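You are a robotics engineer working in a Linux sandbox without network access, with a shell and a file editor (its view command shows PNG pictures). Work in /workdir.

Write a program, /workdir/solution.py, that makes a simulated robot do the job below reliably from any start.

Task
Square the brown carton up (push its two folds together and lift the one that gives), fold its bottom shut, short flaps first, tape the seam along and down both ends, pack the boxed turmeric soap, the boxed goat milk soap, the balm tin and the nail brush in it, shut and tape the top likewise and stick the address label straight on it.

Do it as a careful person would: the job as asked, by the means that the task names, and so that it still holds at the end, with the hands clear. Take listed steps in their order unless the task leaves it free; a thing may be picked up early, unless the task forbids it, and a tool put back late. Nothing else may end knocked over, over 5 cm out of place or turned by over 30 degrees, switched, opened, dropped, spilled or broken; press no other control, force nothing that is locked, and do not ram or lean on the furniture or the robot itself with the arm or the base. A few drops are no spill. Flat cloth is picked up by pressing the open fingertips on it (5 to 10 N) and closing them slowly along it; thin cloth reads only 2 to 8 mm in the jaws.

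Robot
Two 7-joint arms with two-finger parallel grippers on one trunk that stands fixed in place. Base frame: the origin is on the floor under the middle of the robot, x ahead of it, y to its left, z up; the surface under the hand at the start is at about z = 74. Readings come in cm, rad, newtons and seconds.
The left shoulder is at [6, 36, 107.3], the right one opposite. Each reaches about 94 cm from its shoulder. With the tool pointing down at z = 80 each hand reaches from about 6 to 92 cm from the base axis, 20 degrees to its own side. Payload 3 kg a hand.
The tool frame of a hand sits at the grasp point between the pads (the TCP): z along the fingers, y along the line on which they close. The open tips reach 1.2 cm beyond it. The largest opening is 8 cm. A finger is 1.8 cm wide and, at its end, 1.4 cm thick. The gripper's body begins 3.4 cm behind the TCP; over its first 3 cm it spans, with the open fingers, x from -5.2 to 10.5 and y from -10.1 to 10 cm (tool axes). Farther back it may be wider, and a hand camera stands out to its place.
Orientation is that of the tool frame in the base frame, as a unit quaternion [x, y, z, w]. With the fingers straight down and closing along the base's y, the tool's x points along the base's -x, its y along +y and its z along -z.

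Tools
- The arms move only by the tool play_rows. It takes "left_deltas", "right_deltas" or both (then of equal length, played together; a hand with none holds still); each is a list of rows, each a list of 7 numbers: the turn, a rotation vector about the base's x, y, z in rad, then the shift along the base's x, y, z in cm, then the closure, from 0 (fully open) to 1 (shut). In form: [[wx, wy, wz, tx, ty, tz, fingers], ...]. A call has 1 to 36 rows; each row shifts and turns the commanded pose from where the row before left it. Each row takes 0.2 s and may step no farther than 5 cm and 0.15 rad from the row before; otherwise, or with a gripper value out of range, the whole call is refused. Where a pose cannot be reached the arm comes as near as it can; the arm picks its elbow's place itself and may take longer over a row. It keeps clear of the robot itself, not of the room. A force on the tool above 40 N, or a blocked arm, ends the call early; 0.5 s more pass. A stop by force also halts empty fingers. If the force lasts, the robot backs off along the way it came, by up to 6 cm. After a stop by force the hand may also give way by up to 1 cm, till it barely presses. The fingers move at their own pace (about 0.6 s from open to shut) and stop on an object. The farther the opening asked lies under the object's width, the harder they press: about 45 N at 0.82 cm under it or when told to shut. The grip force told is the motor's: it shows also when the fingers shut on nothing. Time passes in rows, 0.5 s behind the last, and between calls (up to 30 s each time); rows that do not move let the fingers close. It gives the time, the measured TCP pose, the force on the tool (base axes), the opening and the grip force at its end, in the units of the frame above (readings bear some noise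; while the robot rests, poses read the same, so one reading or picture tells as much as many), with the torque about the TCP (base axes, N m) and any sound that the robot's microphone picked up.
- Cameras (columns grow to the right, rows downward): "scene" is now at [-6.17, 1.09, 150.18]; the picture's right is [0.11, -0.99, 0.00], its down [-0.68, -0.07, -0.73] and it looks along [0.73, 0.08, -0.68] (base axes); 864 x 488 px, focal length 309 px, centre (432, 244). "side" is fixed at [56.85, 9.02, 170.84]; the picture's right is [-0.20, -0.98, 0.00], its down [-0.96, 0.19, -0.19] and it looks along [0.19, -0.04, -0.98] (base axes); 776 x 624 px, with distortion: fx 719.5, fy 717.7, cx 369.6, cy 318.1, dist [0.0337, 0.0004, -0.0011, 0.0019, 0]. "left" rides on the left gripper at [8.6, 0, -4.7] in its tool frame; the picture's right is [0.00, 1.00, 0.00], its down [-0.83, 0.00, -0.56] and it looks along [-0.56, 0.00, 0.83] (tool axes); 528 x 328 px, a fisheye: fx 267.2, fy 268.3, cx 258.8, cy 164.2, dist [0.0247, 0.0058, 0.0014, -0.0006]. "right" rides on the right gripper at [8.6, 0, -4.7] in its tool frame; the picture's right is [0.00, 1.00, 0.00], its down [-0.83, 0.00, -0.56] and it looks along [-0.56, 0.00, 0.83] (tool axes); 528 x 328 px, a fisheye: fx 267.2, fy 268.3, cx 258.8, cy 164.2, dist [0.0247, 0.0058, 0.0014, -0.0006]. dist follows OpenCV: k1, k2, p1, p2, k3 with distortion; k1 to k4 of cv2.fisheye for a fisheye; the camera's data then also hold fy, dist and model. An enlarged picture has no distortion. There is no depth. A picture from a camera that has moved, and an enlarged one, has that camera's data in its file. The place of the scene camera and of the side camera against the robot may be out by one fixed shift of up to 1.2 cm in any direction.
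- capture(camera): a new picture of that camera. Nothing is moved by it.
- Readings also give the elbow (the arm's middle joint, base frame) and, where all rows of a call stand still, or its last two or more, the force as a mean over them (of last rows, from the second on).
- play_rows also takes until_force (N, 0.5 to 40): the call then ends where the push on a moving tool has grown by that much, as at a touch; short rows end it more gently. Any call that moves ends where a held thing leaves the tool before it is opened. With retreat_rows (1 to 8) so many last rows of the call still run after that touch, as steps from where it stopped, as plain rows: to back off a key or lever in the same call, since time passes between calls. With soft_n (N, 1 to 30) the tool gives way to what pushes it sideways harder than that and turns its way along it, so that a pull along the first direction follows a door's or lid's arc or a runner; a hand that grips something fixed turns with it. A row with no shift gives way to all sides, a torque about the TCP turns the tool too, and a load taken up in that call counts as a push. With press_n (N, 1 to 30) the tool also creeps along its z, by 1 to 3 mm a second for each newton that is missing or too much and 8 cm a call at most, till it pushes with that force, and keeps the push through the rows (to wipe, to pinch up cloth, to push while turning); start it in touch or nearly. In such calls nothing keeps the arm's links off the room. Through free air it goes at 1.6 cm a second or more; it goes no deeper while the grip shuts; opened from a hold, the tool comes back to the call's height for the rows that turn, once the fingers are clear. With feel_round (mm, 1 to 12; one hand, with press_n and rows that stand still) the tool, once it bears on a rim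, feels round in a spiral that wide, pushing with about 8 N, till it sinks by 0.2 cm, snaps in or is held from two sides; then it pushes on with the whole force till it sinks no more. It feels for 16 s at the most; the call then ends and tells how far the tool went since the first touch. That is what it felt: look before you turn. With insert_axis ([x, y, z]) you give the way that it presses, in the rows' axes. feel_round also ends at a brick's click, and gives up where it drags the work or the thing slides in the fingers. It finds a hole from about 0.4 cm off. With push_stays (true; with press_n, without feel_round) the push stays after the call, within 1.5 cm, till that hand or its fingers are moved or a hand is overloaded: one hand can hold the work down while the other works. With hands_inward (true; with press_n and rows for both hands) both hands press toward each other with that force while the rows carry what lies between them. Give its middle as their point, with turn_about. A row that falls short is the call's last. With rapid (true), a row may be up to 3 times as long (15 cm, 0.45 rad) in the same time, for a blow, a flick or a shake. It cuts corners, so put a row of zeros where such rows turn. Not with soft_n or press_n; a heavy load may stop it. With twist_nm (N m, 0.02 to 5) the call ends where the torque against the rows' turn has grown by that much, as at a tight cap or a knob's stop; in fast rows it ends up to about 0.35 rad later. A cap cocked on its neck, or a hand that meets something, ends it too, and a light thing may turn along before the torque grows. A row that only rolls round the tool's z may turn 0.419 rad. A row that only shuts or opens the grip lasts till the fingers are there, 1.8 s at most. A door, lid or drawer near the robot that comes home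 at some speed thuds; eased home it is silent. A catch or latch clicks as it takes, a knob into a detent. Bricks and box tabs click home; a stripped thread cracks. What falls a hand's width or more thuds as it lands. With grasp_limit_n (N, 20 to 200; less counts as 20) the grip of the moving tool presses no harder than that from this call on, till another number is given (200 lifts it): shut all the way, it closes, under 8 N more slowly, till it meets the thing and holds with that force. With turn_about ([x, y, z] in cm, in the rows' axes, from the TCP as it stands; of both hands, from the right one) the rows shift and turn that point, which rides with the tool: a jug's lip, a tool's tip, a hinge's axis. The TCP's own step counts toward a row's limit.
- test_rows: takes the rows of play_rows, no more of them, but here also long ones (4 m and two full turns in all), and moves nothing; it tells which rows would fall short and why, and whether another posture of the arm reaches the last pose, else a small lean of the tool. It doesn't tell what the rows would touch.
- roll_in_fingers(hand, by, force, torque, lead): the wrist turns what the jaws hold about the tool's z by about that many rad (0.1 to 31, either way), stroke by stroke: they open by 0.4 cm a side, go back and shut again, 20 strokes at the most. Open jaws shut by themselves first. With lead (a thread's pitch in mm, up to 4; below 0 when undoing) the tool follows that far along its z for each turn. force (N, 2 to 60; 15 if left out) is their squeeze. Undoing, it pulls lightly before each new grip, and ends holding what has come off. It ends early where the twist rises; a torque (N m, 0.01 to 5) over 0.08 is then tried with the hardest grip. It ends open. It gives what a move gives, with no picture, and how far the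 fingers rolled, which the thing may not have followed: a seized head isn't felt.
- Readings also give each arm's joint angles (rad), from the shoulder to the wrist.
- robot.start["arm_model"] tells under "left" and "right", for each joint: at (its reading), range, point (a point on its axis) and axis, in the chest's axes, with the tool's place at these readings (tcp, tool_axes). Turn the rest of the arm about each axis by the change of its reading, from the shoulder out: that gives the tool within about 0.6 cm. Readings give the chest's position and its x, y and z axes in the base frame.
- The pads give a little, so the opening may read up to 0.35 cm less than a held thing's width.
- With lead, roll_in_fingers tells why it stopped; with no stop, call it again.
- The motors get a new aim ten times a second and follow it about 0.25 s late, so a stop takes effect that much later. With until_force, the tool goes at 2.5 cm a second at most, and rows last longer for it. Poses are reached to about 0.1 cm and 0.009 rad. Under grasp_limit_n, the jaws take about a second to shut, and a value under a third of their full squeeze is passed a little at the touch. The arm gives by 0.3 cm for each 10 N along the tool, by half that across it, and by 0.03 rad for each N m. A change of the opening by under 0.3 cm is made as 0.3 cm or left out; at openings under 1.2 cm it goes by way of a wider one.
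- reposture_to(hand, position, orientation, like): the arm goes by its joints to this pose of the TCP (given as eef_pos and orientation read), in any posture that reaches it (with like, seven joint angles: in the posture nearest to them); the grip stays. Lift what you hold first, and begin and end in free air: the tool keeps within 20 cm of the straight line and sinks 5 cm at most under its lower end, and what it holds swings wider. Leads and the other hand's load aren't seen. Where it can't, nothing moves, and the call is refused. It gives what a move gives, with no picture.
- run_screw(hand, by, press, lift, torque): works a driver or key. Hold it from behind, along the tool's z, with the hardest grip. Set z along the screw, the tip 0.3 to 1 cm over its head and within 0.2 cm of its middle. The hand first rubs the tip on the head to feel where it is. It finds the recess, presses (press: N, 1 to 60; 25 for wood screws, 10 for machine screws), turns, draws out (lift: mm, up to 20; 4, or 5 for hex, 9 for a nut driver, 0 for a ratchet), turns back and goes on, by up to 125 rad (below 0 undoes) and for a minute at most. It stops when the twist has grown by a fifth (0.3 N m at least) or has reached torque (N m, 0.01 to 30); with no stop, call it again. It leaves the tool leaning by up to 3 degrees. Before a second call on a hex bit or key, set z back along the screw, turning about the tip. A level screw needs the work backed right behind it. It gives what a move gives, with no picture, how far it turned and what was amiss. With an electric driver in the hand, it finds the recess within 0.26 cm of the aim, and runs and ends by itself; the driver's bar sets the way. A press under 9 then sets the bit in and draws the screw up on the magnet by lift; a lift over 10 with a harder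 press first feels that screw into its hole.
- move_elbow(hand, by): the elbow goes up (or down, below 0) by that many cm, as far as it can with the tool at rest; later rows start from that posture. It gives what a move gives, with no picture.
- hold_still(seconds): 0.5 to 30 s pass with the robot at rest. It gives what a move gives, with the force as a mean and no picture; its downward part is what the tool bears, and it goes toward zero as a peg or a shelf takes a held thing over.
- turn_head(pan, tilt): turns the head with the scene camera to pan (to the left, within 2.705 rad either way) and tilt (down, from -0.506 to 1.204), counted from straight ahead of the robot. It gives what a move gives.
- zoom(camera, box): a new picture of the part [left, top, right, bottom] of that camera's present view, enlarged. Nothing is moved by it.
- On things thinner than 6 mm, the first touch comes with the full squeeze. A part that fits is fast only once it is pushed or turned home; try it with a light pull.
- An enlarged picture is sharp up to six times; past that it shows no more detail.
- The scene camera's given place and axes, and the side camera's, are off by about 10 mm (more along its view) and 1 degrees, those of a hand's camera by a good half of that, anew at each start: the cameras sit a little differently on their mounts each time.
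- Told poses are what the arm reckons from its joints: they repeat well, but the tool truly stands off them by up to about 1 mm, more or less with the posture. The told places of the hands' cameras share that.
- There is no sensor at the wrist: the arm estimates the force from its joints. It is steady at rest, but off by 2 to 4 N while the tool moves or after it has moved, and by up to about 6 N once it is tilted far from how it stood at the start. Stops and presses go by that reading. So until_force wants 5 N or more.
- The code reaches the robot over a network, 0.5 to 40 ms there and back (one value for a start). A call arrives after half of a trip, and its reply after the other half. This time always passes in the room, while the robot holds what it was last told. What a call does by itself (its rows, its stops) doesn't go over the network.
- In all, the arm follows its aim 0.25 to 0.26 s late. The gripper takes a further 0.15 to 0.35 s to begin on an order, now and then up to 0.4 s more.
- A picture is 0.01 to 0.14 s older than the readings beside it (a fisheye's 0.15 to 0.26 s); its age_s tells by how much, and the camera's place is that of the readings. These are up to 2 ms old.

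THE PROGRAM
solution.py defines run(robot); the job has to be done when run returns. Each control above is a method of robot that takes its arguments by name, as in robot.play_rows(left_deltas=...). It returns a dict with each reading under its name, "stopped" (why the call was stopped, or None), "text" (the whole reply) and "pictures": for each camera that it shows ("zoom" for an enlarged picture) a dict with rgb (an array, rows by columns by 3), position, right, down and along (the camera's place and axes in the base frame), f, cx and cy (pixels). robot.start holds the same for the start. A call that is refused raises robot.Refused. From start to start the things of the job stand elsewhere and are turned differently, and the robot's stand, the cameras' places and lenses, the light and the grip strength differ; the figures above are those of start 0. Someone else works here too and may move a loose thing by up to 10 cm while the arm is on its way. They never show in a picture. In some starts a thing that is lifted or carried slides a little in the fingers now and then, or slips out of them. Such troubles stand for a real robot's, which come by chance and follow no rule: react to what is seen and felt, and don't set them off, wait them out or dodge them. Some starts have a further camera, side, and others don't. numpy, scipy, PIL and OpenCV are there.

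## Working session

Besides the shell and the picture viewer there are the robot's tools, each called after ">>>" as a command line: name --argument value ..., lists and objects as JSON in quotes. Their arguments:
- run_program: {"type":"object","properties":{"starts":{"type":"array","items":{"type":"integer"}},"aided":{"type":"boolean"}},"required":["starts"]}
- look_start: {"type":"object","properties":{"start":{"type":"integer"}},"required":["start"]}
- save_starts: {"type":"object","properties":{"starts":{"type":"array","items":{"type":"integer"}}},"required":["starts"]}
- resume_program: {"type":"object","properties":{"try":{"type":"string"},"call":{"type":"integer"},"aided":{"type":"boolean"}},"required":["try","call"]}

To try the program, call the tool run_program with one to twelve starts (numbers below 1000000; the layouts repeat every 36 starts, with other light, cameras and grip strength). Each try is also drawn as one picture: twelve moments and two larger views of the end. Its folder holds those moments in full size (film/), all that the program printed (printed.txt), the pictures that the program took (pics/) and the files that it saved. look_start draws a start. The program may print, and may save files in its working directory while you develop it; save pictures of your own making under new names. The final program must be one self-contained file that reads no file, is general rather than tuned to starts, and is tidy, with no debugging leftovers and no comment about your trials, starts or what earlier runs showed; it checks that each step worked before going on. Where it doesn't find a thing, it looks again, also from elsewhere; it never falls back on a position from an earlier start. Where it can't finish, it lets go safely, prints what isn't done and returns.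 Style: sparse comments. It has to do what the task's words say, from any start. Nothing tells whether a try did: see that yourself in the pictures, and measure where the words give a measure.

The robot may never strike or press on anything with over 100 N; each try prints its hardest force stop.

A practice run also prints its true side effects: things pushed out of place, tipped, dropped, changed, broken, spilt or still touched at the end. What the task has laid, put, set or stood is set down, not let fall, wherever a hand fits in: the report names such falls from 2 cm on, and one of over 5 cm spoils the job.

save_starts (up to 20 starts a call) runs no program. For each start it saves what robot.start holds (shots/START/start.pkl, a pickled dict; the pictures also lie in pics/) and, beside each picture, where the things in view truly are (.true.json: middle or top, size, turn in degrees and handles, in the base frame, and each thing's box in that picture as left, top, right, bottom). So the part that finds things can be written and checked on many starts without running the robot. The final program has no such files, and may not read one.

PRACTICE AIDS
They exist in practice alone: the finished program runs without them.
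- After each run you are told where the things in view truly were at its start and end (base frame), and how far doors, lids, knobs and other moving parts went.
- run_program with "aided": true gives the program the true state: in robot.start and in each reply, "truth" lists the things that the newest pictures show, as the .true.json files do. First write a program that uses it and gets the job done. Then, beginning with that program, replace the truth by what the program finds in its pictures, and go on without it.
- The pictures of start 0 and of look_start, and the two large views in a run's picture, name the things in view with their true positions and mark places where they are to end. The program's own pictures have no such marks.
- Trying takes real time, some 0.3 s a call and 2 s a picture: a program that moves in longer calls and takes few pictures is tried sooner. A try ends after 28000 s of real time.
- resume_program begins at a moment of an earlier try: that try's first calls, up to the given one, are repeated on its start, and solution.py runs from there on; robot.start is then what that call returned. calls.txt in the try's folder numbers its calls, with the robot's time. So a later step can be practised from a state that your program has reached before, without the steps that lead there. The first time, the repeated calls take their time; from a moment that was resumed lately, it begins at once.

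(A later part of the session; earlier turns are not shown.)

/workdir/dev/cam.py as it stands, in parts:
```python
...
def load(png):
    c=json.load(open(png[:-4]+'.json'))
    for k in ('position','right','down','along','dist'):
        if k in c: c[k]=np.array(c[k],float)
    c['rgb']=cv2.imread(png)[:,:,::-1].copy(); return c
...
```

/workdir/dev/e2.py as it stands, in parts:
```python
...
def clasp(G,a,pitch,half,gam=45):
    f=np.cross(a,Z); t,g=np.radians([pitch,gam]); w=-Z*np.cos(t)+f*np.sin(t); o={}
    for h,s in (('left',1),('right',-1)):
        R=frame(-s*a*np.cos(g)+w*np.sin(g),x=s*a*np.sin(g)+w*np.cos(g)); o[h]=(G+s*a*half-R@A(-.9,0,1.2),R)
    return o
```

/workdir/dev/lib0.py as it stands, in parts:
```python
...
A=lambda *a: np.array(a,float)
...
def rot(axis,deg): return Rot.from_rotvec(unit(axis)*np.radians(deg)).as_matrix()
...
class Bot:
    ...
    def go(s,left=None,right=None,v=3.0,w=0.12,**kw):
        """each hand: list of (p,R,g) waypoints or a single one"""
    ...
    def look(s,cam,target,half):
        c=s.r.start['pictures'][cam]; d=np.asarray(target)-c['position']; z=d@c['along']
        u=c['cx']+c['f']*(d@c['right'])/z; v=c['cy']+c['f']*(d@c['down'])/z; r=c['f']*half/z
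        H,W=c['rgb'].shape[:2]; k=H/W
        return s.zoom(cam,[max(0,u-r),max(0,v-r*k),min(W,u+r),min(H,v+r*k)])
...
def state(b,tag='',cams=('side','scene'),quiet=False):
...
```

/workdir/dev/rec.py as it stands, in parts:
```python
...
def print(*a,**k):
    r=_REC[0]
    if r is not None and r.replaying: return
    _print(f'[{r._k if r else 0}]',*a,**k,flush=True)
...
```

```bash
cd /workdir; ls; ls dev runs | head -80; cat dev/lib0.py; cat dev/e2.py; cat dev/mk.sh; cat dev/rec.py
```

```text
dev
pics
runs
shots
solution.py
start0
dev:
cam.py
e.py
e2.py
e_sq.py
kin.py
lib0.py
mk.sh
rec.py
s.png
sheet.py
summ.py
summ.txt
t.py

runs:
003_start0
004_start0
005_start0
006_start0
007_start0
008_start14
009_start14
010_start14
011_start26
012_start26
013_start26
014_start26
015_start26
016_start26
017_start26
018_start26
019_start26
020_start26
021_start26
022_start26
023_start26
024_start26
025_start26
026_start26
import numpy as np, os, sys, pickle
from scipy.spatial.transform import Rotation as Rot, Slerp
np.set_printoptions(precision=2, suppress=True, linewidth=160)
A=lambda *a: np.array(a,float)
def unit(v):
    v=np.asarray(v,float); return v/np.linalg.norm(v)
def rot(axis,deg): return Rot.from_rotvec(unit(axis)*np.radians(deg)).as_matrix()
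X,Y,Z=np.eye(3)
DOWN=np.diag([-1.,1,-1])
def frame(z,y=None,x=None):
    z=unit(z)
    if y is not None:
        y=unit(np.asarray(y)-z*(z@y)); return np.column_stack([np.cross(y,z),y,z])
    x=unit(np.asarray(x)-z*(z@x)); return np.column_stack([x,np.cross(z,x),z])
SIDES=('left','right')
class Bot:
    def __init__(s,robot):
        s.r=robot; s.last=robot.start; s.p={}; s.R={}; s.g={}
        for h in SIDES:
            s.sync(h); s.g[h]=0.0 if s.last[h+'_width']>7.9 else (1.0 if s.last[h+'_gripper_force']>5 else 1-s.last[h+'_width']/8)
    def sync(s,h):
        s.p[h]=np.array(s.last[h+'_eef_pos']); s.R[h]=Rot.from_quat(s.last[h+'_orientation']).as_matrix()
    def pos(s,h): return np.array(s.last[h+'_eef_pos'])
    def force(s,h): return np.array(s.last[h+'_force'])
    def seg(s,p0,R0,p1,R1,v,w):
        rv=Rot.from_matrix(R1@R0.T).as_rotvec()
        return max(1,int(np.ceil(max(np.linalg.norm(p1-p0)/v,np.linalg.norm(rv)/w))))
    def go(s,left=None,right=None,v=3.0,w=0.12,**kw):
        """each hand: list of (p,R,g) waypoints or a single one"""
        W={h:([x] if isinstance(x,tuple) else x) for h,x in (('left',left),('right',right)) if x is not None}
        n=max(len(x) for x in W.values())
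        cur={h:(s.p[h],s.R[h],s.g[h]) for h in W}
        P={h:[] for h in W}
        for i in range(n):
            nx={}
            for h in W:
                t=W[h][min(i,len(W[h])-1)]; t=tuple(t)+(None,)*(3-len(t))
                nx[h]=tuple(cur[h][k] if t[k] is None else t[k] for k in range(3))
            m=max(s.seg(cur[h][0],cur[h][1],np.asarray(nx[h][0],float),nx[h][1],v,w) for h in W)
            for h in W:
                rv=Rot.from_matrix(nx[h][1]@cur[h][1].T).as_rotvec()
                for k in range(1,m+1):
                    P[h].append((cur[h][0]+(np.asarray(nx[h][0],float)-cur[h][0])*k/m,Rot.from_rotvec(rv*k/m).as_matrix()@cur[h][1],nx[h][2]))
                cur[h]=(np.asarray(nx[h][0],float),nx[h][1],nx[h][2])
        return s.play(P,**kw)
    def play(s,P,**kw):
        N=len(next(iter(P.values())))
        for a in range(0,N,36):
            args={}
            for h in P:
                rows=[]; p,R=s.p[h],s.R[h]
                for q,Q,g in P[h][a:a+36]:
                    rows.append([float(x) for x in (*Rot.from_matrix(Q@R.T).as_rotvec(),*(q-p),g)]); p,R=q,Q
                args[h+'_deltas']=rows; s.p[h],s.R[h],s.g[h]=p,R,g
            s.last=s.r.play_rows(**args,**kw)
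            extra=[l for l in s.last['text'].split('\n') if not l.startswith(('t:','left_','right_','chest','head','left joints allow','right joints allow','stops so'))]
            if extra: print('   >>',' | '.join(extra))
            bad=s.last['stopped'] or 'out of reach' in s.last['text']
            if bad or any(k in kw for k in ('soft_n','press_n')):
                for h in P: s.sync(h)
            if bad: return False
        return True
    def show(s,tag='',hs=SIDES):
        print(tag,'t',s.last['t'],*[f"| {h[0]} {s.pos(h)} F {s.force(h)} w {s.last[h+'_width']} " for h in hs])
    def q(s,h): return np.array(s.last[h+'_joint angles'])
    def truth(s,cam='side',key='carton'):
        s.cap(cam)
        for t in sorted(s.tr or [],key=lambda t:t['name']):
            if key in t['name']: print('    ',t['name'].replace('brown carton','C'),*[f'{k} {t[k]}' for k in ('centre','top','yaw','tilt','now') if k in t])
    def repo(s,h,p,R,like=None):
        kw={} if like is None else {'like':[float(x) for x in like]}
        s.last=s.r.reposture_to(hand=h,position=[float(x) for x in p],orientation=[float(x) for x in Rot.from_matrix(R).as_quat()],**kw); s.sync(h)
    def look(s,cam,target,half):
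        c=s.r.start['pictures'][cam]; d=np.asarray(target)-c['position']; z=d@c['along']
        u=c['cx']+c['f']*(d@c['right'])/z; v=c['cy']+c['f']*(d@c['down'])/z; r=c['f']*half/z
        H,W=c['rgb'].shape[:2]; k=H/W
        return s.zoom(cam,[max(0,u-r),max(0,v-r*k),min(W,u+r),min(H,v+r*k)])
    def zoom(s,cam,box): 
        r=s.r.zoom(camera=cam,box=[int(b) for b in box]); s.tr=r.get('truth'); return r['pictures']['zoom']
    def cap(s,cam):
        r=s.r.capture(camera=cam); s.tr=r.get('truth'); return r['pictures'][cam]
    def aim(s,target,along,dist,up=None):
        """tool pose whose camera looks along 'along' at target"""
        a=unit(along); d=unit((X if up is None else up)-a*(a@(X if up is None else up))); r=np.cross(d,a)
        Rc=np.column_stack([r,d,a]); Rt=np.column_stack([A(0,1,0),A(-.827,0,-.562),A(-.562,0,.827)])
        R=Rc@Rt.T; R=Rot.from_matrix(R).as_matrix()
        return (np.asarray(target)-a*dist-R@A(8.6,0,-4.7),R)
def wall(b,cams=('side',)):
    T={}
    for c in cams:
        b.cap(c); T.update({t['name'][13:]:t for t in b.tr if 'carton' in t['name']})
    ab=lambda k:''.join(w[0] if w not in('back','bottom') else w[:2] for w in k.split()[:2])
    print('   ',*[f"{k}:{t.get('centre',t.get('top'))} {t.get('now',t.get('yaw'))} {t.get('tilt','')};" for k,t in T.items() if k==('' if '' in T else 'inside')],*[f"{ab(k)} {t['now']:.0f}" for k,t in sorted(T.items()) if 'now' in t])
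    return T
def start_carton(robot):
    t=[t for t in robot.start['truth'] if t['name']=='brown carton inside'][0]
    Rc=rot(Z,t['yaw']+90); return A(*t['top'][:2],74)+Rc@A(4.15,0,0),Rc@X,Rc@Y

def state(b,tag='',cams=('side','scene'),quiet=False):
    T={}
    for c in cams:
        b.cap(c); T.update({t['name'][13:]:t for t in b.tr if 'carton' in t['name']})
        if '' in T and len(T)>6: break
    w=[T[k]['now'] if k!='back wall' else 180-T[k]['now'] for k in ('left wall','right wall','back wall') if k in T]
    a=w[0] if w else None
    fl=' '.join(f"{k[0] if k[:2]!='ba' else 'k'}{k.split()[1][0].upper()}{t['now']:.0f}" for k,t in sorted(T.items()) if 'flap' in k)
    t=T.get('inside') or {}; c=T.get('') or {}
    if not quiet: print(tag,'th',a and round(a,1),fl,'| in',t.get('top'),t.get('yaw'),'| c',c.get('centre'),c.get('yaw'),c.get('tilt'),'Fl',b.force('left'),'Fr',b.force('right'))
    return T,a
def lying(b,tag=''):
    T,a=state(b,tag); t=T['inside']; Rc=rot(Z,t['yaw']+90)
    return A(*t['top'][:2],74)+Rc@A(4.15,0,0),Rc@X,Rc@Y,a
EDGE=54
def run(robot):
    b=Bot(robot)
    C,ex,ey=start_carton(robot)
    HL=lambda ey:frame(-Z,x=ey); HR=lambda ey:frame(-Z,x=-ey)
    def pts(C,ey,h): return C+5*ey+Z*(2.0+h),C-15*ey+Z*(2.45+h)
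    l,r=pts(C,ey,8); b.go(left=(l,HL(ey),1),right=(r,HR(ey),1),w=.14)
    l,r=pts(C,ey,.7); b.go(left=(l,),right=(r,),v=1.5); b.show()
    l,r=pts(C,ey,-.9); b.go(left=(l,),right=(r,),v=.4); b.show()
    C1=A(EDGE+8.2,2,74)
    l,r=pts(C1,Y,-.9); b.go(left=(l,HL(Y)),right=(r,HR(Y)),v=.7); b.show()
    l,r=pts(C1,Y,3); b.go(left=(l,),right=(r,),v=1)
    C,ex,ey,a=lying(b)
    g=.4
    def poses(tl,zl,tr,zr):
        RL=rot(ex,-tl)@HL(ey); RR=rot(ex,tr)@HR(ey)
        el=C+11*ey; el[2]=zl; er=C-26*ey; er[2]=zr
        return el-RL@A(-.9,0,1.2),RL,er-RR@A(-.9,0,1.2),RR
    pl,RL,pr,RR=poses(8,74.28,-8,74.6)
    b.go(left=[(pl+ey+3*Z,RL,g),(pl+ey+.5*Z,),(pl+ey,)],right=[(pr-ey+3*Z,RR,g),(pr-ey+.5*Z,),(pr-ey,)],v=1.5); b.show()
    pl,RL,pr,RR=poses(8,74.28,8,74.82)
    b.go(left=(pl+.6*ey,RL),right=(pr-.6*ey,RR),v=1)
    b.go(left=(pl-.4*ey,),right=(pr+.4*ey,),v=.3)
    for o in (.5,.8,1.1,1.4,1.7):
        b.go(left=(pl-o*ey,),right=(pr+o*ey+1.5*Z,),v=.3); _,_,_,a=lying(b,o)
        if a>4: break
    def at(a): t=np.radians(a); return (pr+ey*(15-15*np.cos(t))+Z*(15*np.sin(t)-.52+.4),)
    b.go(left=(pl-.1*ey,),right=[(at(8)[0]+.3*ey,)],v=.5)
    b.go(right=[at(x) for x in range(12,53,4)],v=1.1); lying(b,'top')
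    b.last=robot.hold_still(seconds=6); lying(b,'held')
    b.go(right=[at(x) for x in range(48,19,-4)]+[(at(18)[0]-2*ey,)],v=1.1)
    b.go(left=[(pl+.7*ey+2*Z,),(pl+4*ey+22*Z,)],right=[(at(18)[0]-3*ey+3*Z,),(A(50,-20,98),)])
    C,ex,ey,a=lying(b,'rel')
    M=C-11*ey+.35*Z
    def pinch(a,back=0,s=4.0):
        t=np.radians(a); u=-ey*np.cos(t)+Z*np.sin(t); n=np.cross(ex,-u)
        n=ey*np.sin(t)+Z*np.cos(t)
        return (M+s*u-.175*n-ex*(12.2-1.0+back),frame(ex,x=u))
    p,R=pinch(a,5)
    b.repo('right',p+A(0,-3,17),pinch(60)[1],like=[0.78,0.6,0.06,2.48,-2.31,1.66,0.4]); b.show(); print(b.q('right'))
    b.go(right=[(p+8*Z,R),(p,R,.7)],w=.14); b.show(); print(b.q('right'))
    b.go(right=pinch(a),v=1); b.cap('right'); b.go(right=(None,None,1)); b.show()
    b.go(right=[pinch(x) for x in np.linspace(a,90,12)],w=.12); lying(b,90); print(b.q('right'))
    b.go(right=[pinch(x) for x in np.linspace(90,133,8)],w=.12); lying(b,133); print(b.q('right'),b.last['right_ft_torque'],b.last['right_width'])
    b.last=robot.hold_still(seconds=12); lying(b,'held')
    sh=lambda x,dy:(pinch(x)[0]+dy*ey,pinch(x)[1])
    b.go(right=[pinch(x) for x in np.linspace(133,90,8)]+[sh(90,-3)],w=.1,v=1); state(b,'back')
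    b.go(right=(None,None,.6))
    p,R=sh(90,-3); b.go(right=[(p-5*ex,),(p-5*ex+A(0,-10,16),)]); C,ex,ey,a=lying(b,'out')
    G=C+(7.85+1.5)*Z; hw=11.35
    o=clasp(G+12*Z,Y,25,hw+5)
    b.repo('right',*o['right'],like=[-0.2,0.48,0.46,2.18,1.56,0.51,-3.02])
    b.go(right=o['right']+(.45,),left=o['left']+(.45,)); print(b.q('left'),b.q('right'))
    b.go(**clasp(G,Y,25,hw+1.5)); b.go(**clasp(G,Y,25,hw-.35),v=.4); b.show('clasped')
    G1=A(65,-3,74+12.3); a1=rot(Z,-10)@Y; k=hw-.35
    W=[clasp(G+3*Z,Y,25,k)]+[clasp(G+(G1-G)*t+Z*(3+3*np.sin(np.pi*t)),rot(Z,-10*t)@Y,25-90*t,k) for t in np.linspace(.1,1,10)]+[clasp(G1+.8*Z,a1,-65,k)]
    b.go(**{h:[w[h] for w in W] for h in SIDES},v=2,w=.1); b.show('turned'); print(b.q('left'),b.q('right')); state(b)
    b.go(**clasp(G1,a1,-65,k),v=.3); b.show()
    b.go(**clasp(G1,a1,-65,hw+2),v=.6)
    T,_=state(b,'down'); print({k:t.get('centre') for k,t in T.items()})
    b.look('scene',G1,30)
def clasp(G,a,pitch,half,gam=45):
    f=np.cross(a,Z); t,g=np.radians([pitch,gam]); w=-Z*np.cos(t)+f*np.sin(t); o={}
    for h,s in (('left',1),('right',-1)):
        R=frame(-s*a*np.cos(g)+w*np.sin(g),x=s*a*np.sin(g)+w*np.cos(g)); o[h]=(G+s*a*half-R@A(-.9,0,1.2),R)
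    return o
#!/bin/bash
# usage: mk.sh files... [@try call]
cd /workdir; F=(); LOG=None; N=0
while [ $# -gt 0 ]; do case $1 in @*) LOG="'/workdir/runs/${1:1}/log.pkl'"; N=$2; shift;; *) F+=($1);; esac; shift; done
cat "${F[@]}" dev/rec.py > solution.py; echo "run=_wrap(run,$LOG,$N)" >> solution.py; python3 -m py_compile solution.py; rm -rf __pycache__
import pickle as _pk, os as _os
class _Rec:
    """dev only: logs replies; on a resume, replays the logged ones first"""
    def __init__(s,robot,log=None,n=0):
        s._r=robot; s.Refused=robot.Refused; s._old=[]; s._n=n; s._k=0; s._f=open('log.pkl','wb'); s.start=robot.start; s._warned=False
        if log:
            f=open(log,'rb')
            while True:
                try: s._old.append(_pk.load(f))
                except EOFError: break
            s.start=s._old.pop(0)
        _pk.dump(s.start,s._f)
    @property
    def replaying(s): return s._k<s._n
    def __getattr__(s,name):
        def call(**kw):
            if s._k<s._n:
                nm,okw,r=s._old.pop(0)
                assert nm==name,('replay differs',s._k+1,nm,name)
                if not s._warned and not _same(okw,kw): _print('!! replay args differ at call',s._k+1,name); s._warned=True
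            else:
                try: r=getattr(s._r,name)(**kw)
                except s.Refused as e: r=('refused',str(e))
            s._k+=1
            _pk.dump((name,kw,r),s._f); s._f.flush()
            if isinstance(r,tuple): raise s.Refused(r[1])
            return r
        return call
def _same(a,b):
    if set(a)!=set(b): return False
    for k in a:
        try:
            if np.shape(a[k])!=np.shape(b[k]) or not np.allclose(a[k],b[k],atol=2e-2): return False
        except TypeError:
            if a[k]!=b[k]: return False
    return True
_print=print
_REC=[None]
def print(*a,**k):
    r=_REC[0]
    if r is not None and r.replaying: return
    _print(f'[{r._k if r else 0}]',*a,**k,flush=True)
def _wrap(fn,log,n):
    def run(robot):
        _REC[0]=_Rec(robot,log,n); fn(_REC[0])
    return run
```

```bash
cd /workdir; python3 - <<'E'
s=open('dev/lib0.py').read()
s=s.replace("""    T,a=state(b,tag); t=T['inside']; Rc=rot(Z,t['yaw']+90)
""","""    T,a=state(b,tag)
    if 'inside' not in T:
        t=T['']; Rc=rot(Z,t['yaw']+90); return A(*t['centre'][:2],74),Rc@X,Rc@Y,a
    t=T['inside']; Rc=rot(Z,t['yaw']+90)
""")
open('dev/lib0.py','w').write(s)
E
tail -8 runs/026_start26/printed.txt; tail -5 runs/026_start26/calls.txt; dev/mk.sh dev/lib0.py dev/e2.py @026_start26 36; cat dev/kin.py
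```

```text
                               ~~^^^^^^^^^
  File "solution.py", line 161, in run
    p,R=sh(90,-3); b.go(right=[(p-5*ex,),(p-5*ex+A(0,-10,16),)]); C,ex,ey,a=lying(b,'out')
                                                                            ~~~~~^^^^^^^^^
  File "solution.py", line 111, in lying
    T,a=state(b,tag); t=T['inside']; Rc=rot(Z,t['yaw']+90)
                        ~^^^^^^^^^^
KeyError: 'inside'
33 66.4 s play_rows
34 66.4 s capture
35 67.6 s play_rows
36 69.9 s play_rows
37 70.0 s capture
import numpy as np, pickle
from scipy.spatial.transform import Rotation as Rot
def rv2m(v):
    t=np.sqrt(v@v)
    if t<1e-12: return np.eye(3)
    k=v/t; K=np.array([[0,-k[2],k[1]],[k[2],0,-k[0]],[-k[1],k[0],0]])
    return np.eye(3)+np.sin(t)*K+(1-np.cos(t))*K@K
def m2rv(R):
    v=np.array([R[2,1]-R[1,2],R[0,2]-R[2,0],R[1,0]-R[0,1]])/2; s=np.sqrt(v@v); c=(np.trace(R)-1)/2
    if s<1e-6: return v if c>0 else Rot.from_matrix(R).as_rotvec()
    return v/s*np.arctan2(s,c)
class Arm:
    def __init__(s,m,chest=(0,0,107.3)):
        s.at=np.array(m['at']); s.lim=np.array(m['range']); s.pt=np.array(m['point'])+chest
        s.ax=np.array(m['axis']); s.ax/=np.linalg.norm(s.ax,axis=1)[:,None]
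        s.tcp=np.array(m['tcp'])+chest; s.R0=Rot.from_matrix(np.array(m['tool_axes']).T).as_matrix()
    def fk(s,q):
        R=np.eye(3); t=np.zeros(3); P=np.zeros((7,3)); Ax=np.zeros((7,3))
        for i in range(7):
            P[i]=R@s.pt[i]+t; Ax[i]=R@s.ax[i]
            Q=rv2m(s.ax[i]*(q[i]-s.at[i])); t=R@(s.pt[i]-Q@s.pt[i])+t; R=R@Q
        return R@s.tcp+t,R@s.R0,P,Ax
    def ik(s,p,R,q,n=60,null=0.0,pref=None):
        q=np.array(q,float); mid=s.lim.mean(1); half=(s.lim[:,1]-s.lim[:,0])/2
        for it in range(n):
            t,Q,P,Ax=s.fk(q)
            e=np.r_[(p-t)/30,m2rv(R@Q.T)]
            J=np.vstack([np.cross(Ax,t-P).T/30,Ax.T])
            en=np.linalg.norm(e)
            if en<3e-4 and (null==0 or it>n*0.6): break
            Ji=J.T@np.linalg.inv(J@J.T+(1e-3+0.02*min(en,1)**2)*np.eye(6))
            dq=Ji@e
            if null and it<n*0.6:
                u=(q-mid)/half; g=-u**5*2 if pref is None else pref-q
                dq+=null*(g-Ji@(J@g))
            dq*=min(1,0.4/max(np.abs(dq).max(),1e-9))
            q=np.clip(q+dq,s.lim[:,0],s.lim[:,1])
        t,Q,P,Ax=s.fk(q)
        return q,np.linalg.norm(p-t)+30*np.linalg.norm(m2rv(R@Q.T))
    def margin(s,q):
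        m=np.minimum(q-s.lim[:,0],s.lim[:,1]-q); m[3]=min(q[3]-0.467,s.lim[3,1]-q[3]); return m
def arms(st=None):
    if st is None: st=pickle.load(open('/workdir/shots/0/start.pkl','rb'))
    return {h:Arm(st['arm_model'][h]) for h in ('left','right')}
def follow(arm,q,poses,null=0.15,step=6):
    """walks poses [(p,R)], gives list of (q,err)"""
    out=[]; p0,R0=arm.fk(q)[:2]
    for p,R in [x[:2] for x in poses]:
        rv=m2rv(R@R0.T); n=int(max(np.linalg.norm(p-p0)/step,np.linalg.norm(rv)/0.25))+1; worst=0; mm=9
        for k in range(1,n+1):
            q,e=arm.ik(p0+(p-p0)*k/n,rv2m(rv*k/n)@R0,q,n=20,null=null); worst=max(worst,e); mm=min(mm,arm.margin(q).min())
        out.append((q,worst,mm)); p0,R0=p,R
    return out
def report(arm,q,poses,tag=''):
    o=follow(arm,q,poses)
    for i,(q,e,m) in enumerate(o):
        P=arm.fk(q)[2]; print(tag,i,q.round(2),'err %.1f marg %.2f'%(e,m),'elb',P[3].round(0),'wr',P[5].round(0))
    return o[-1][0]
```

>>> resume_program --try "026_start26" --call 36 --aided true

```text
start 26: the program ran to its end; ended at 89 s after 11 calls; force stops 0; side effects: order carton back is still touched; order carton left top is still touched; picture: runs/027_start26/film.png
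truly, at the start (base frame, cm): brown carton middle [68.6, -0.9, 74.2], turned -103.0 degrees; boxed turmeric soap middle [62.9, 23.7, 75.8], turned -96.0 degrees; brown carton inside top [64.5, 0.1, 81.8], turned -103.0 degrees; boxed goat milk soap middle [64.6, 35.6, 75.8], turned -91.0 degrees; balm tin middle [72.7, 21.8, 75.8], turned -98.0 degrees; nail brush middle [74.8, 33.6, 75.9], turned -104.0 degrees; address label middle [88.2, 23.1, 81.5], turned -93.0 degrees; brown carton back bottom flap middle [56.7, -13.5, 75.1], turned to 0.0 degrees (shut 90.0, open 0.0); brown carton front bottom flap middle [60.2, 1.1, 74.2], turned to 0.0 degrees (shut 90.0, open 0.0); brown carton right bottom flap middle [56.3, -17.0, 74.4], turned to -0.0 degrees (shut 90.0, open 0.0); brown carton left bottom flap middle [61.4, 4.4, 74.8], turned to 0.0 degrees (shut 90.0, open 0.0); brown carton back wall middle [65.1, -15.5, 75.1], turned to 178.0 degrees (shut 90.0, open 0.0); brown carton left wall middle [69.4, 2.5, 74.8], turned to 2.0 degrees (shut 90.0, open 0.0); brown carton back top flap middle [73.5, -17.5, 75.1], turned to 0.0 degrees (shut 90.0, open 0.0); goods mat middle [68.9, 28.9, 74.2], turned -98.0 degrees; brown carton front top flap middle [77.0, -2.9, 74.2], turned to 0.0 degrees (shut 90.0, open 0.0)
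truly, at the end (base frame, cm): brown carton middle [63.1, 8.3, 74.2], turned -99.0 degrees; boxed turmeric soap middle [63.2, 25.5, 75.8], turned -96.0 degrees; brown carton inside top [59.0, 9.0, 81.9], turned -99.0 degrees; boxed goat milk soap middle [65.0, 37.4, 75.8], turned -91.0 degrees; balm tin middle [73.0, 23.5, 75.8], turned -99.0 degrees; nail brush middle [75.2, 35.3, 75.9], turned -105.0 degrees; address label middle [88.2, 23.1, 81.5], turned -93.0 degrees; brown carton left wall middle [63.9, 13.5, 79.2], turned to 38.0 degrees (shut 90.0, open 0.0); brown carton left top flap middle [72.1, 12.1, 79.0], turned to 2.6 degrees (shut 90.0, open 0.0); brown carton right wall middle [60.5, -8.5, 78.9], turned to 38.0 degrees (shut 90.0, open 0.0); brown carton right top flap middle [68.6, -9.7, 78.9], turned to 0.1 degrees (shut 90.0, open 0.0); brown carton back wall middle [61.3, -3.3, 83.8], turned to 142.0 degrees (shut 90.0, open 0.0); brown carton back top flap middle [69.8, -4.7, 83.8], turned to 0.0 degrees (shut 90.0, open 0.0); brown carton front top flap middle [71.7, 7.0, 74.2], turned to -0.3 degrees (shut 90.0, open 0.0); brown carton left bottom flap middle [55.8, 14.8, 79.2], turned to 0.0 degrees (shut 90.0, open 0.0); brown carton right bottom flap middle [52.4, -7.2, 78.9], turned to 0.3 degrees (shut 90.0, open 0.0)
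truly, parts that move: brown carton back bottom flap turns from 90 (shut) to 0 (open) degrees: 0 at the start, 0 to 0.1 on the way, 0.1 at the end; brown carton front bottom flap turns from 90 (shut) to 0 (open) degrees: 0 at the start, 0 to 0.6 on the way, 0.6 at the end; brown carton right bottom flap turns from 90 (shut) to 0 (open) degrees: -0 at the start, -0.1 to 0.3 on the way, 0.3 at the end; brown carton left bottom flap turns from 90 (shut) to 0 (open) degrees: 0 at the start, 0 to 0 on the way, 0 at the end; brown carton back wall turns from 90 (shut) to 0 (open) degrees: 178 at the start, 47 to 178 on the way, 142 at the end; brown carton left wall turns from 90 (shut) to 0 (open) degrees: 2 at the start, 2 to 133 on the way, 38 at the end; brown carton back top flap turns from 90 (shut) to 0 (open) degrees: 0 at the start, 0 to 0 on the way, 0 at the end; brown carton front top flap turns from 90 (shut) to 0 (open) degrees: 0 at the start, -0.3 to 0 on the way, -0.3 at the end
[37] out th 88.9 kB0 kT0 lB0 lT0 rB0 rT0 | in None None | c [62.1, -1.3, 74.2] -90.0 0 Fl [-0.3  2.5  0.5] Fr [-5.1  1.2  3.3]
[39] [-0.7   0.35  0.99  2.25  1.23  0.43 -2.66] [-0.11  0.2   0.3   2.26  1.4   0.66 -2.74]
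[41] clasped t 81.2 | l [62.19 11.51 83.63] F [-0.9  6.  -2.3] w 4.43  | r [ 62.07 -14.15  83.5 ] F [-1.7 -5.2  1.6] w 4.43 
[42] turned t 86.5 | l [67.45  9.47 87.68] F [-3.3  5.7 12.2] w 4.43  | r [ 63.02 -15.68  87.22] F [-4.5 -5.2  2.3] w 4.43 
[42] [-0.01  1.5   0.62  0.43  0.36  2.04 -0.87] [-0.09  0.86  0.17  1.52  0.88  1.61 -1.18]
[43]  th 40.3 kT0 fT-0 lB0 lT3 rB0 rT0 | in [59.0, 9.0, 81.9] -99.0 | c [63.2, 8.3, 74.2] -99.0 0 Fl [-3.3  5.7 12.2] Fr [-4.5 -5.2  2.3]
[44]    >> left hand out of reach, approached as far as the arm can: row 1 (row 1: the arm is stretched; short by 0.3 cm and 0.0 rad)
[44]  t 87.5 | l [67.41  9.43 87.58] F [-0.2  4.8  9.9] w 4.43  | r [ 63.01 -15.76  87.05] F [-6.3 -7.2  6. ] w 4.38 
[45]    >> left hand out of reach, approached as far as the arm can: row 2 (row 2: the arm is stretched; short by 0.5 cm and 0.017 rad)
[46] down th 37.9 kT0 fT-0 lB0 lT3 rB0 rT0 | in [59.0, 9.0, 81.9] -99.0 | c [63.1, 8.3, 74.2] -99.0 0 Fl [-2.5  5.9  6.1] Fr [-2.7 -0.2  0.1]
[46] {'': [63.1, 8.3, 74.2], 'inside': None, 'left wall': [63.9, 13.5, 79.2], 'left top flap': [72.1, 12.1, 79.0], 'right wall': [60.5, -8.5, 78.9], 'right top flap': [68.6, -9.7, 78.9], 'back wall': [61.3, -3.3, 83.8], 'back top flap': [69.8, -4.7, 83.8], 'front top flap': [71.7, 7.0, 74.2], 'left bottom flap': [55.8, 14.8, 79.2], 'right bottom flap': [52.4, -7.2, 78.9]}
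```

View /workdir/runs/027_start26/film.png

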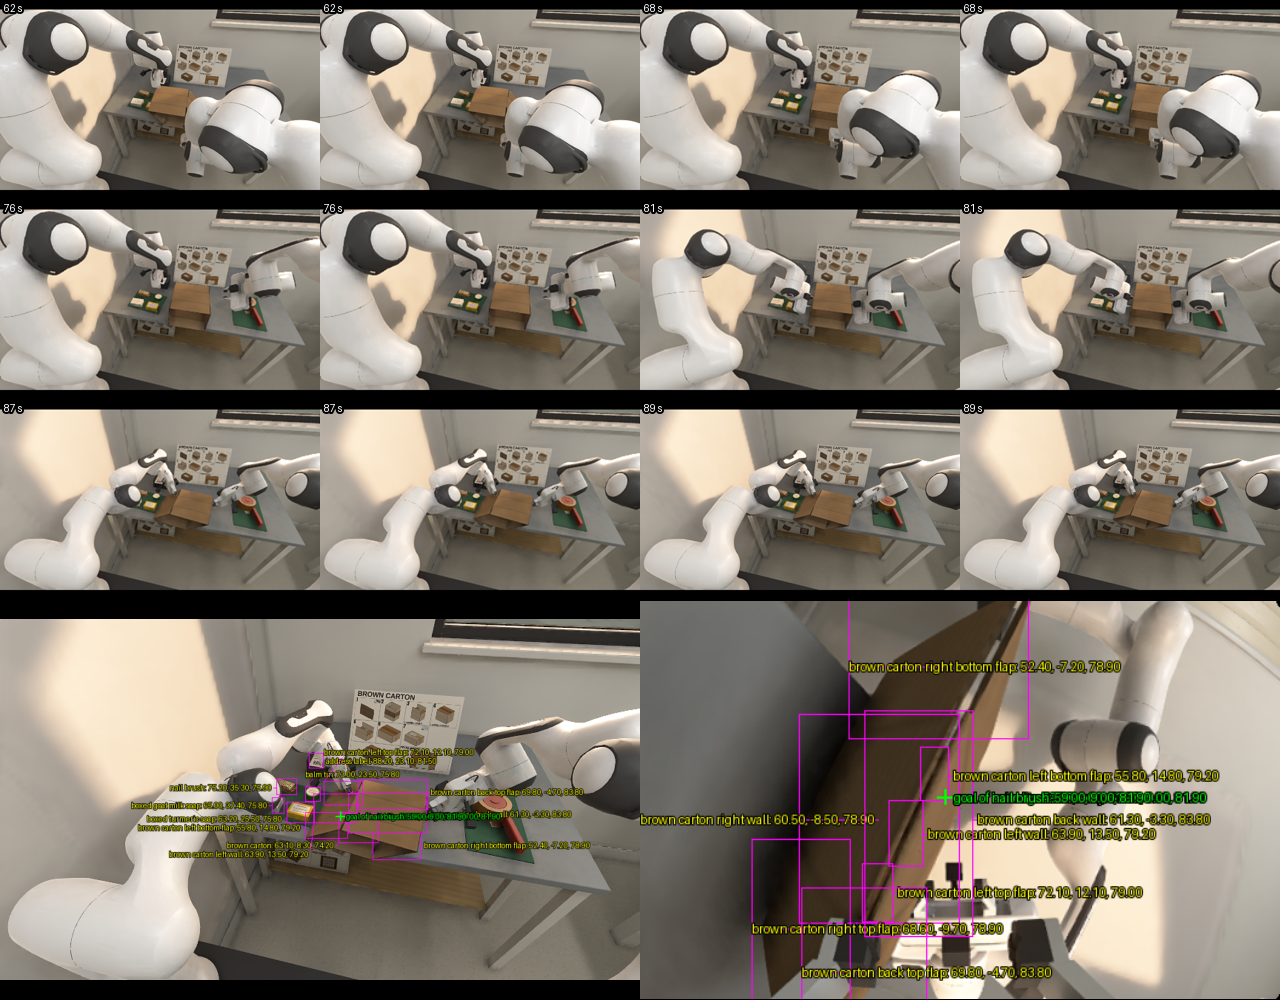

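```bash
cd /workdir; python3 - <<'E'
s=open('dev/e2.py').read()
i=s.index("    b.go(**{h:[w[h] for w in W]"); j=s.index("def clasp")
s=s[:i]+"""    state(b,'cl')
    for w in [clasp(G+1*Z,Y,25,k)]+W[:7]:
        b.go(**w,v=1,w=.08); state(b,'s')
    b.look('scene',G1,30)
"""+s[j:]
open('dev/e3.py','w').write(s)
E
dev/mk.sh dev/lib0.py dev/e3.py @027_start26 41; cat runs/027_start26/calls.txt | tail -12
```

```text
36 69.9 s play_rows
37 70.0 s capture
38 76.1 s reposture_to
39 78.1 s play_rows
40 79.6 s play_rows
41 81.2 s play_rows
42 86.5 s play_rows
43 86.6 s capture
44 87.5 s play_rows
45 88.8 s play_rows
46 88.9 s capture
47 89.0 s zoom
```

>>> resume_program --try "027_start26" --call 41 --aided true

```text
start 26: the program ran to its end; ended at 89 s after 18 calls; force stops 0; side effects: none; picture: runs/028_start26/film.png
truly, at the start (base frame, cm): brown carton middle [68.6, -0.9, 74.2], turned -103.0 degrees; boxed turmeric soap middle [62.9, 23.7, 75.8], turned -96.0 degrees; brown carton inside top [64.5, 0.1, 81.8], turned -103.0 degrees; boxed goat milk soap middle [64.6, 35.6, 75.8], turned -91.0 degrees; balm tin middle [72.7, 21.8, 75.8], turned -98.0 degrees; nail brush middle [74.8, 33.6, 75.9], turned -104.0 degrees; address label middle [88.2, 23.1, 81.5], turned -93.0 degrees; brown carton back bottom flap middle [56.7, -13.5, 75.1], turned to 0.0 degrees (shut 90.0, open 0.0); brown carton front bottom flap middle [60.2, 1.1, 74.2], turned to 0.0 degrees (shut 90.0, open 0.0); brown carton right bottom flap middle [56.3, -17.0, 74.4], turned to -0.0 degrees (shut 90.0, open 0.0); brown carton left bottom flap middle [61.4, 4.4, 74.8], turned to 0.0 degrees (shut 90.0, open 0.0); brown carton back wall middle [65.1,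 -15.5, 75.1], turned to 178.0 degrees (shut 90.0, open 0.0); brown carton left wall middle [69.4, 2.5, 74.8], turned to 2.0 degrees (shut 90.0, open 0.0); brown carton back top flap middle [73.5, -17.5, 75.1], turned to 0.0 degrees (shut 90.0, open 0.0); goods mat middle [68.9, 28.9, 74.2], turned -98.0 degrees; brown carton front top flap middle [77.0, -2.9, 74.2], turned to 0.0 degrees (shut 90.0, open 0.0)
truly, at the end (base frame, cm): brown carton middle [62.6, 1.9, 74.2], turned -92.0 degrees; boxed turmeric soap middle [62.9, 23.7, 75.8], turned -96.0 degrees; boxed goat milk soap middle [64.6, 35.6, 75.8], turned -91.0 degrees; balm tin middle [72.7, 21.8, 75.8], turned -98.0 degrees; nail brush middle [74.8, 33.6, 75.9], turned -104.0 degrees; address label middle [88.2, 23.1, 81.5], turned -93.0 degrees; brown carton left wall middle [62.9, 11.0, 81.6], turned to 74.0 degrees (shut 90.0, open 0.0); brown carton right wall middle [62.1, -11.4, 81.5], turned to 74.0 degrees (shut 90.0, open 0.0); brown carton left top flap middle [71.1, 10.7, 81.6], turned to 0.0 degrees (shut 90.0, open 0.0); brown carton back wall middle [62.4, -2.3, 89.0], turned to 106.0 degrees (shut 90.0, open 0.0); brown carton right top flap middle [70.3, -11.7, 81.5], turned to 0.1 degrees (shut 90.0, open 0.0); brown carton right bottom flap middle [53.9, -11.0, 81.5], turned to 0.4 degrees (shut 90.0, open 0.0); brown carton back top flap middle [71.1, -2.6, 89.0], turned to 0.0 degrees (shut 90.0, open 0.0); brown carton left bottom flap middle [54.7, 11.3, 81.6], turned to 0.0 degrees (shut 90.0, open 0.0); brown carton back bottom flap middle [53.8, -1.9, 89.0], turned to 0.1 degrees (shut 90.0, open 0.0); brown carton front top flap middle [71.2, 1.5, 74.2], turned to 0.7 degrees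 (shut 90.0, open 0.0)
truly, parts that move: brown carton back bottom flap turns from 90 (shut) to 0 (open) degrees: 0 at the start, 0 to 0.1 on the way, 0.1 at the end; brown carton front bottom flap turns from 90 (shut) to 0 (open) degrees: 0 at the start, 0 to 0.6 on the way, 0.6 at the end; brown carton right bottom flap turns from 90 (shut) to 0 (open) degrees: -0 at the start, -0.1 to 0.4 on the way, 0.4 at the end; brown carton left bottom flap turns from 90 (shut) to 0 (open) degrees: 0 at the start, 0 to 0 on the way, 0 at the end; brown carton back wall turns from 90 (shut) to 0 (open) degrees: 178 at the start, 47 to 178 on the way, 106 at the end; brown carton left wall turns from 90 (shut) to 0 (open) degrees: 2 at the start, 2 to 133 on the way, 74 at the end; brown carton back top flap turns from 90 (shut) to 0 (open) degrees: 0 at the start, 0 to 0 on the way, 0 at the end; brown carton front top flap turns from 90 (shut) to 0 (open) degrees: 0 at the start, 0 to 0.7 on the way, 0.7 at the end
[41] clasped t 81.2 | l [62.19 11.51 83.63] F [-0.9  6.  -2.3] w 4.43  | r [ 62.07 -14.15  83.5 ] F [-1.7 -5.2  1.6] w 4.43 
[42] cl th 85.2 kB0 kT0 lB0 lT0 rB0 rT0 | in [58.9, -0.7, 81.9] -88.0 | c [63.1, -0.6, 74.2] -88.0 0 Fl [-0.9  6.  -2.3] Fr [-1.7 -5.2  1.6]
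[44] s th 74.7 kB0 fB1 lB0 lT0 rB0 rT0 | in [59.1, 0.6, 83.4] -87.0 | c [63.4, -0.3, 75.8] -87.0 8 Fl [-2.   2.2 -2. ] Fr [-1.5 -1.2 -0.2]
[46] s th 73.3 kB0 kT0 lB0 lT0 rB0 rT0 | in [59.1, 1.0, 83.6] -87.0 | c [63.3, -0.1, 76.0] -87.0 10 Fl [-0.4  3.1 -1.5] Fr [-2.7 -0.2  0. ]
[48] s th 71.8 kB0 kT0 lB0 lT0 rB0 rT0 | in [59.0, 1.6, 83.2] -88.0 | c [63.3, 0.7, 75.6] -88.0 7 Fl [ 0.3  3.4 -1. ] Fr [-2.5  0.2 -1. ]
[50] s th 71.2 kB0 kT0 lB0 lT0 rB0 rT0 | in [58.6, 2.0, 83.1] -90.0 | c [62.8, 1.1, 75.5] -90.0 7 Fl [-2.4  4.  -0.6] Fr [-1.4  0.1  0.2]
[52] s th 70.4 kB0 kT0 lB0 lT0 rB0 rT0 | in [58.1, 2.4, 84.0] -92.0 | c [61.7, 1.4, 76.2] -92.0 7 Fl [-1.5  3.7  0.2] Fr [-2.6  0.6  0.7]
[54] s th 74.3 kB0 kT0 lB0 lT0 rB0 rT0 | in [58.4, 2.0, 81.8] -92.0 | c [62.6, 1.9, 74.2] -92.0 0 Fl [-2.6  2.9  0.2] Fr [-2.   1.9 -0.3]
[56] s th 74.3 kB0 kT0 lB0 lT0 rB0 rT0 | in [58.4, 2.0, 81.8] -92.0 | c [62.6, 1.9, 74.2] -92.0 0 Fl [-1.9  0.7  1.1] Fr [-1.9  2.   0.2]
[58] s th 74.0 kB0 kT0 lB0 lT0 rB0 rT0 | in [58.4, 2.0, 81.8] -92.0 | c [62.6, 1.9, 74.2] -92.0 0 Fl [-3.2  3.4  1.9] Fr [-1.7  3.4  0.4]
```

```bash
cd /workdir; grep -rh -i "trunk\|itself\|posture" runs/*/printed.txt | cut -c1-400 | head -20; cat dev/t.py; python3 - <<'E'
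import pickle,numpy as np
np.set_printoptions(precision=2,suppress=True)
st=pickle.load(open('shots/0/start.pkl','rb'))
print(st['arm_model']['right'])
print(st['text'])
E
```

```text
import sys; sys.path.insert(0,'dev')
from kin import *; from lib0 import *
Ar=arms()
def clasp(G,a,pitch,half,gam=45):
    f=np.cross(a,Z); t,g=np.radians([pitch,gam]); w=-Z*np.cos(t)+f*np.sin(t); o={}
    for h,s in (('left',1),('right',-1)):
        R=frame(-s*a*np.cos(g)+w*np.sin(g),x=s*a*np.sin(g)+w*np.cos(g)); o[h]=(G+s*a*half-R@A(-.9,0,1.2),R)
    return o

for h,q in (('left',[-0.017,0.747,0.127,1.857,-0.168,0.545,-1.351]),('right',[0.225,0.22,0.072,1.963,-0.272,1.108,-0.923])):
  for y0 in (-8,-3):
    report(Ar[h],np.array(q),[clasp(A(x,y,z),Y,p,7.85)[h] for p,x,y,z in ((0,62,y0,95),(25,62,y0,85),(-20,64,-3,92),(-65,65,-3,86),(-65,70,-3,86),(25,65,-3,81))],h)
{'at': [0.34383, 0.08762, 0.08168, 2.15042, -0.0089, 0.90373, 0.43057], 'range': [[-2.86234, 2.86234], [-1.72788, 1.72788], [-2.86234, 2.86234], [0.10472, 3.03687], [-2.86234, 2.86234], [-0.57596, 3.12414], [-3.64774, 2.07694]], 'point': [[6.0, -36.0, 0.0], [6.0, -36.0, 0.0], [8.6, -35.07, 31.48], [16.09, -31.67, 30.76], [48.17, -17.01, 13.49], [48.17, -17.01, 13.49], [56.17, -13.33, 2.79]], 'axis': [[0.0, 0.0, 1.0], [-0.3371, 0.9415, 0.0], [0.0823, 0.0295, 0.9962], [-0.4125, 0.9109, 0.0071], [0.7139, 0.3281, -0.6186], [-0.4175, 0.9087, 0.0001], [0.0001, 0.0002, -1.0]], 'slides': [False, False, False, False, False, False, False], 'tcp': [56.17, -13.33, -7.21], 'tool_axes': [[-1.0, -0.0001, -0.0001], [-0.0001, 1.0, 0.0002], [0.0001, 0.0002, -1.0]]}
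t: 0.0
left_eef_pos: [51.55, 28.86, 103.04]
left_orientation: [0.0, 1.0, 0.0, 0.0]
left_force: [0.0, 0.0, 0.0]
left_ft_torque: [0.0, 0.0, 0.0]
left_width: 8.0
left_gripper_force: 0.0
left_joint angles: [0.07, -0.209, 0.082, 2.416, 0.021, 0.935, 0.14]
left_elbow: [7.42, 35.19, 139.91]
right_eef_pos: [56.15, -13.34, 100.09]
right_orientation: [0.0, 1.0, 0.0, 0.0]
right_force: [0.0, 0.0, 0.0]
right_ft_torque: [0.0, 0.0, 0.0]
right_width: 8.0
right_gripper_force: 0.0
right_joint angles: [0.344, 0.087, 0.082, 2.15, -0.009, 0.904, 0.431]
right_elbow: [16.11, -31.7, 138.1]
chest position: [-0.01, -0.01, 107.29]
chest axes: [[1.0, 0.0, 0.0], [0.0, 1.0, 0.0], [0.0, 0.0, 1.0]]
head pan, tilt: [0.106, 0.747]
```

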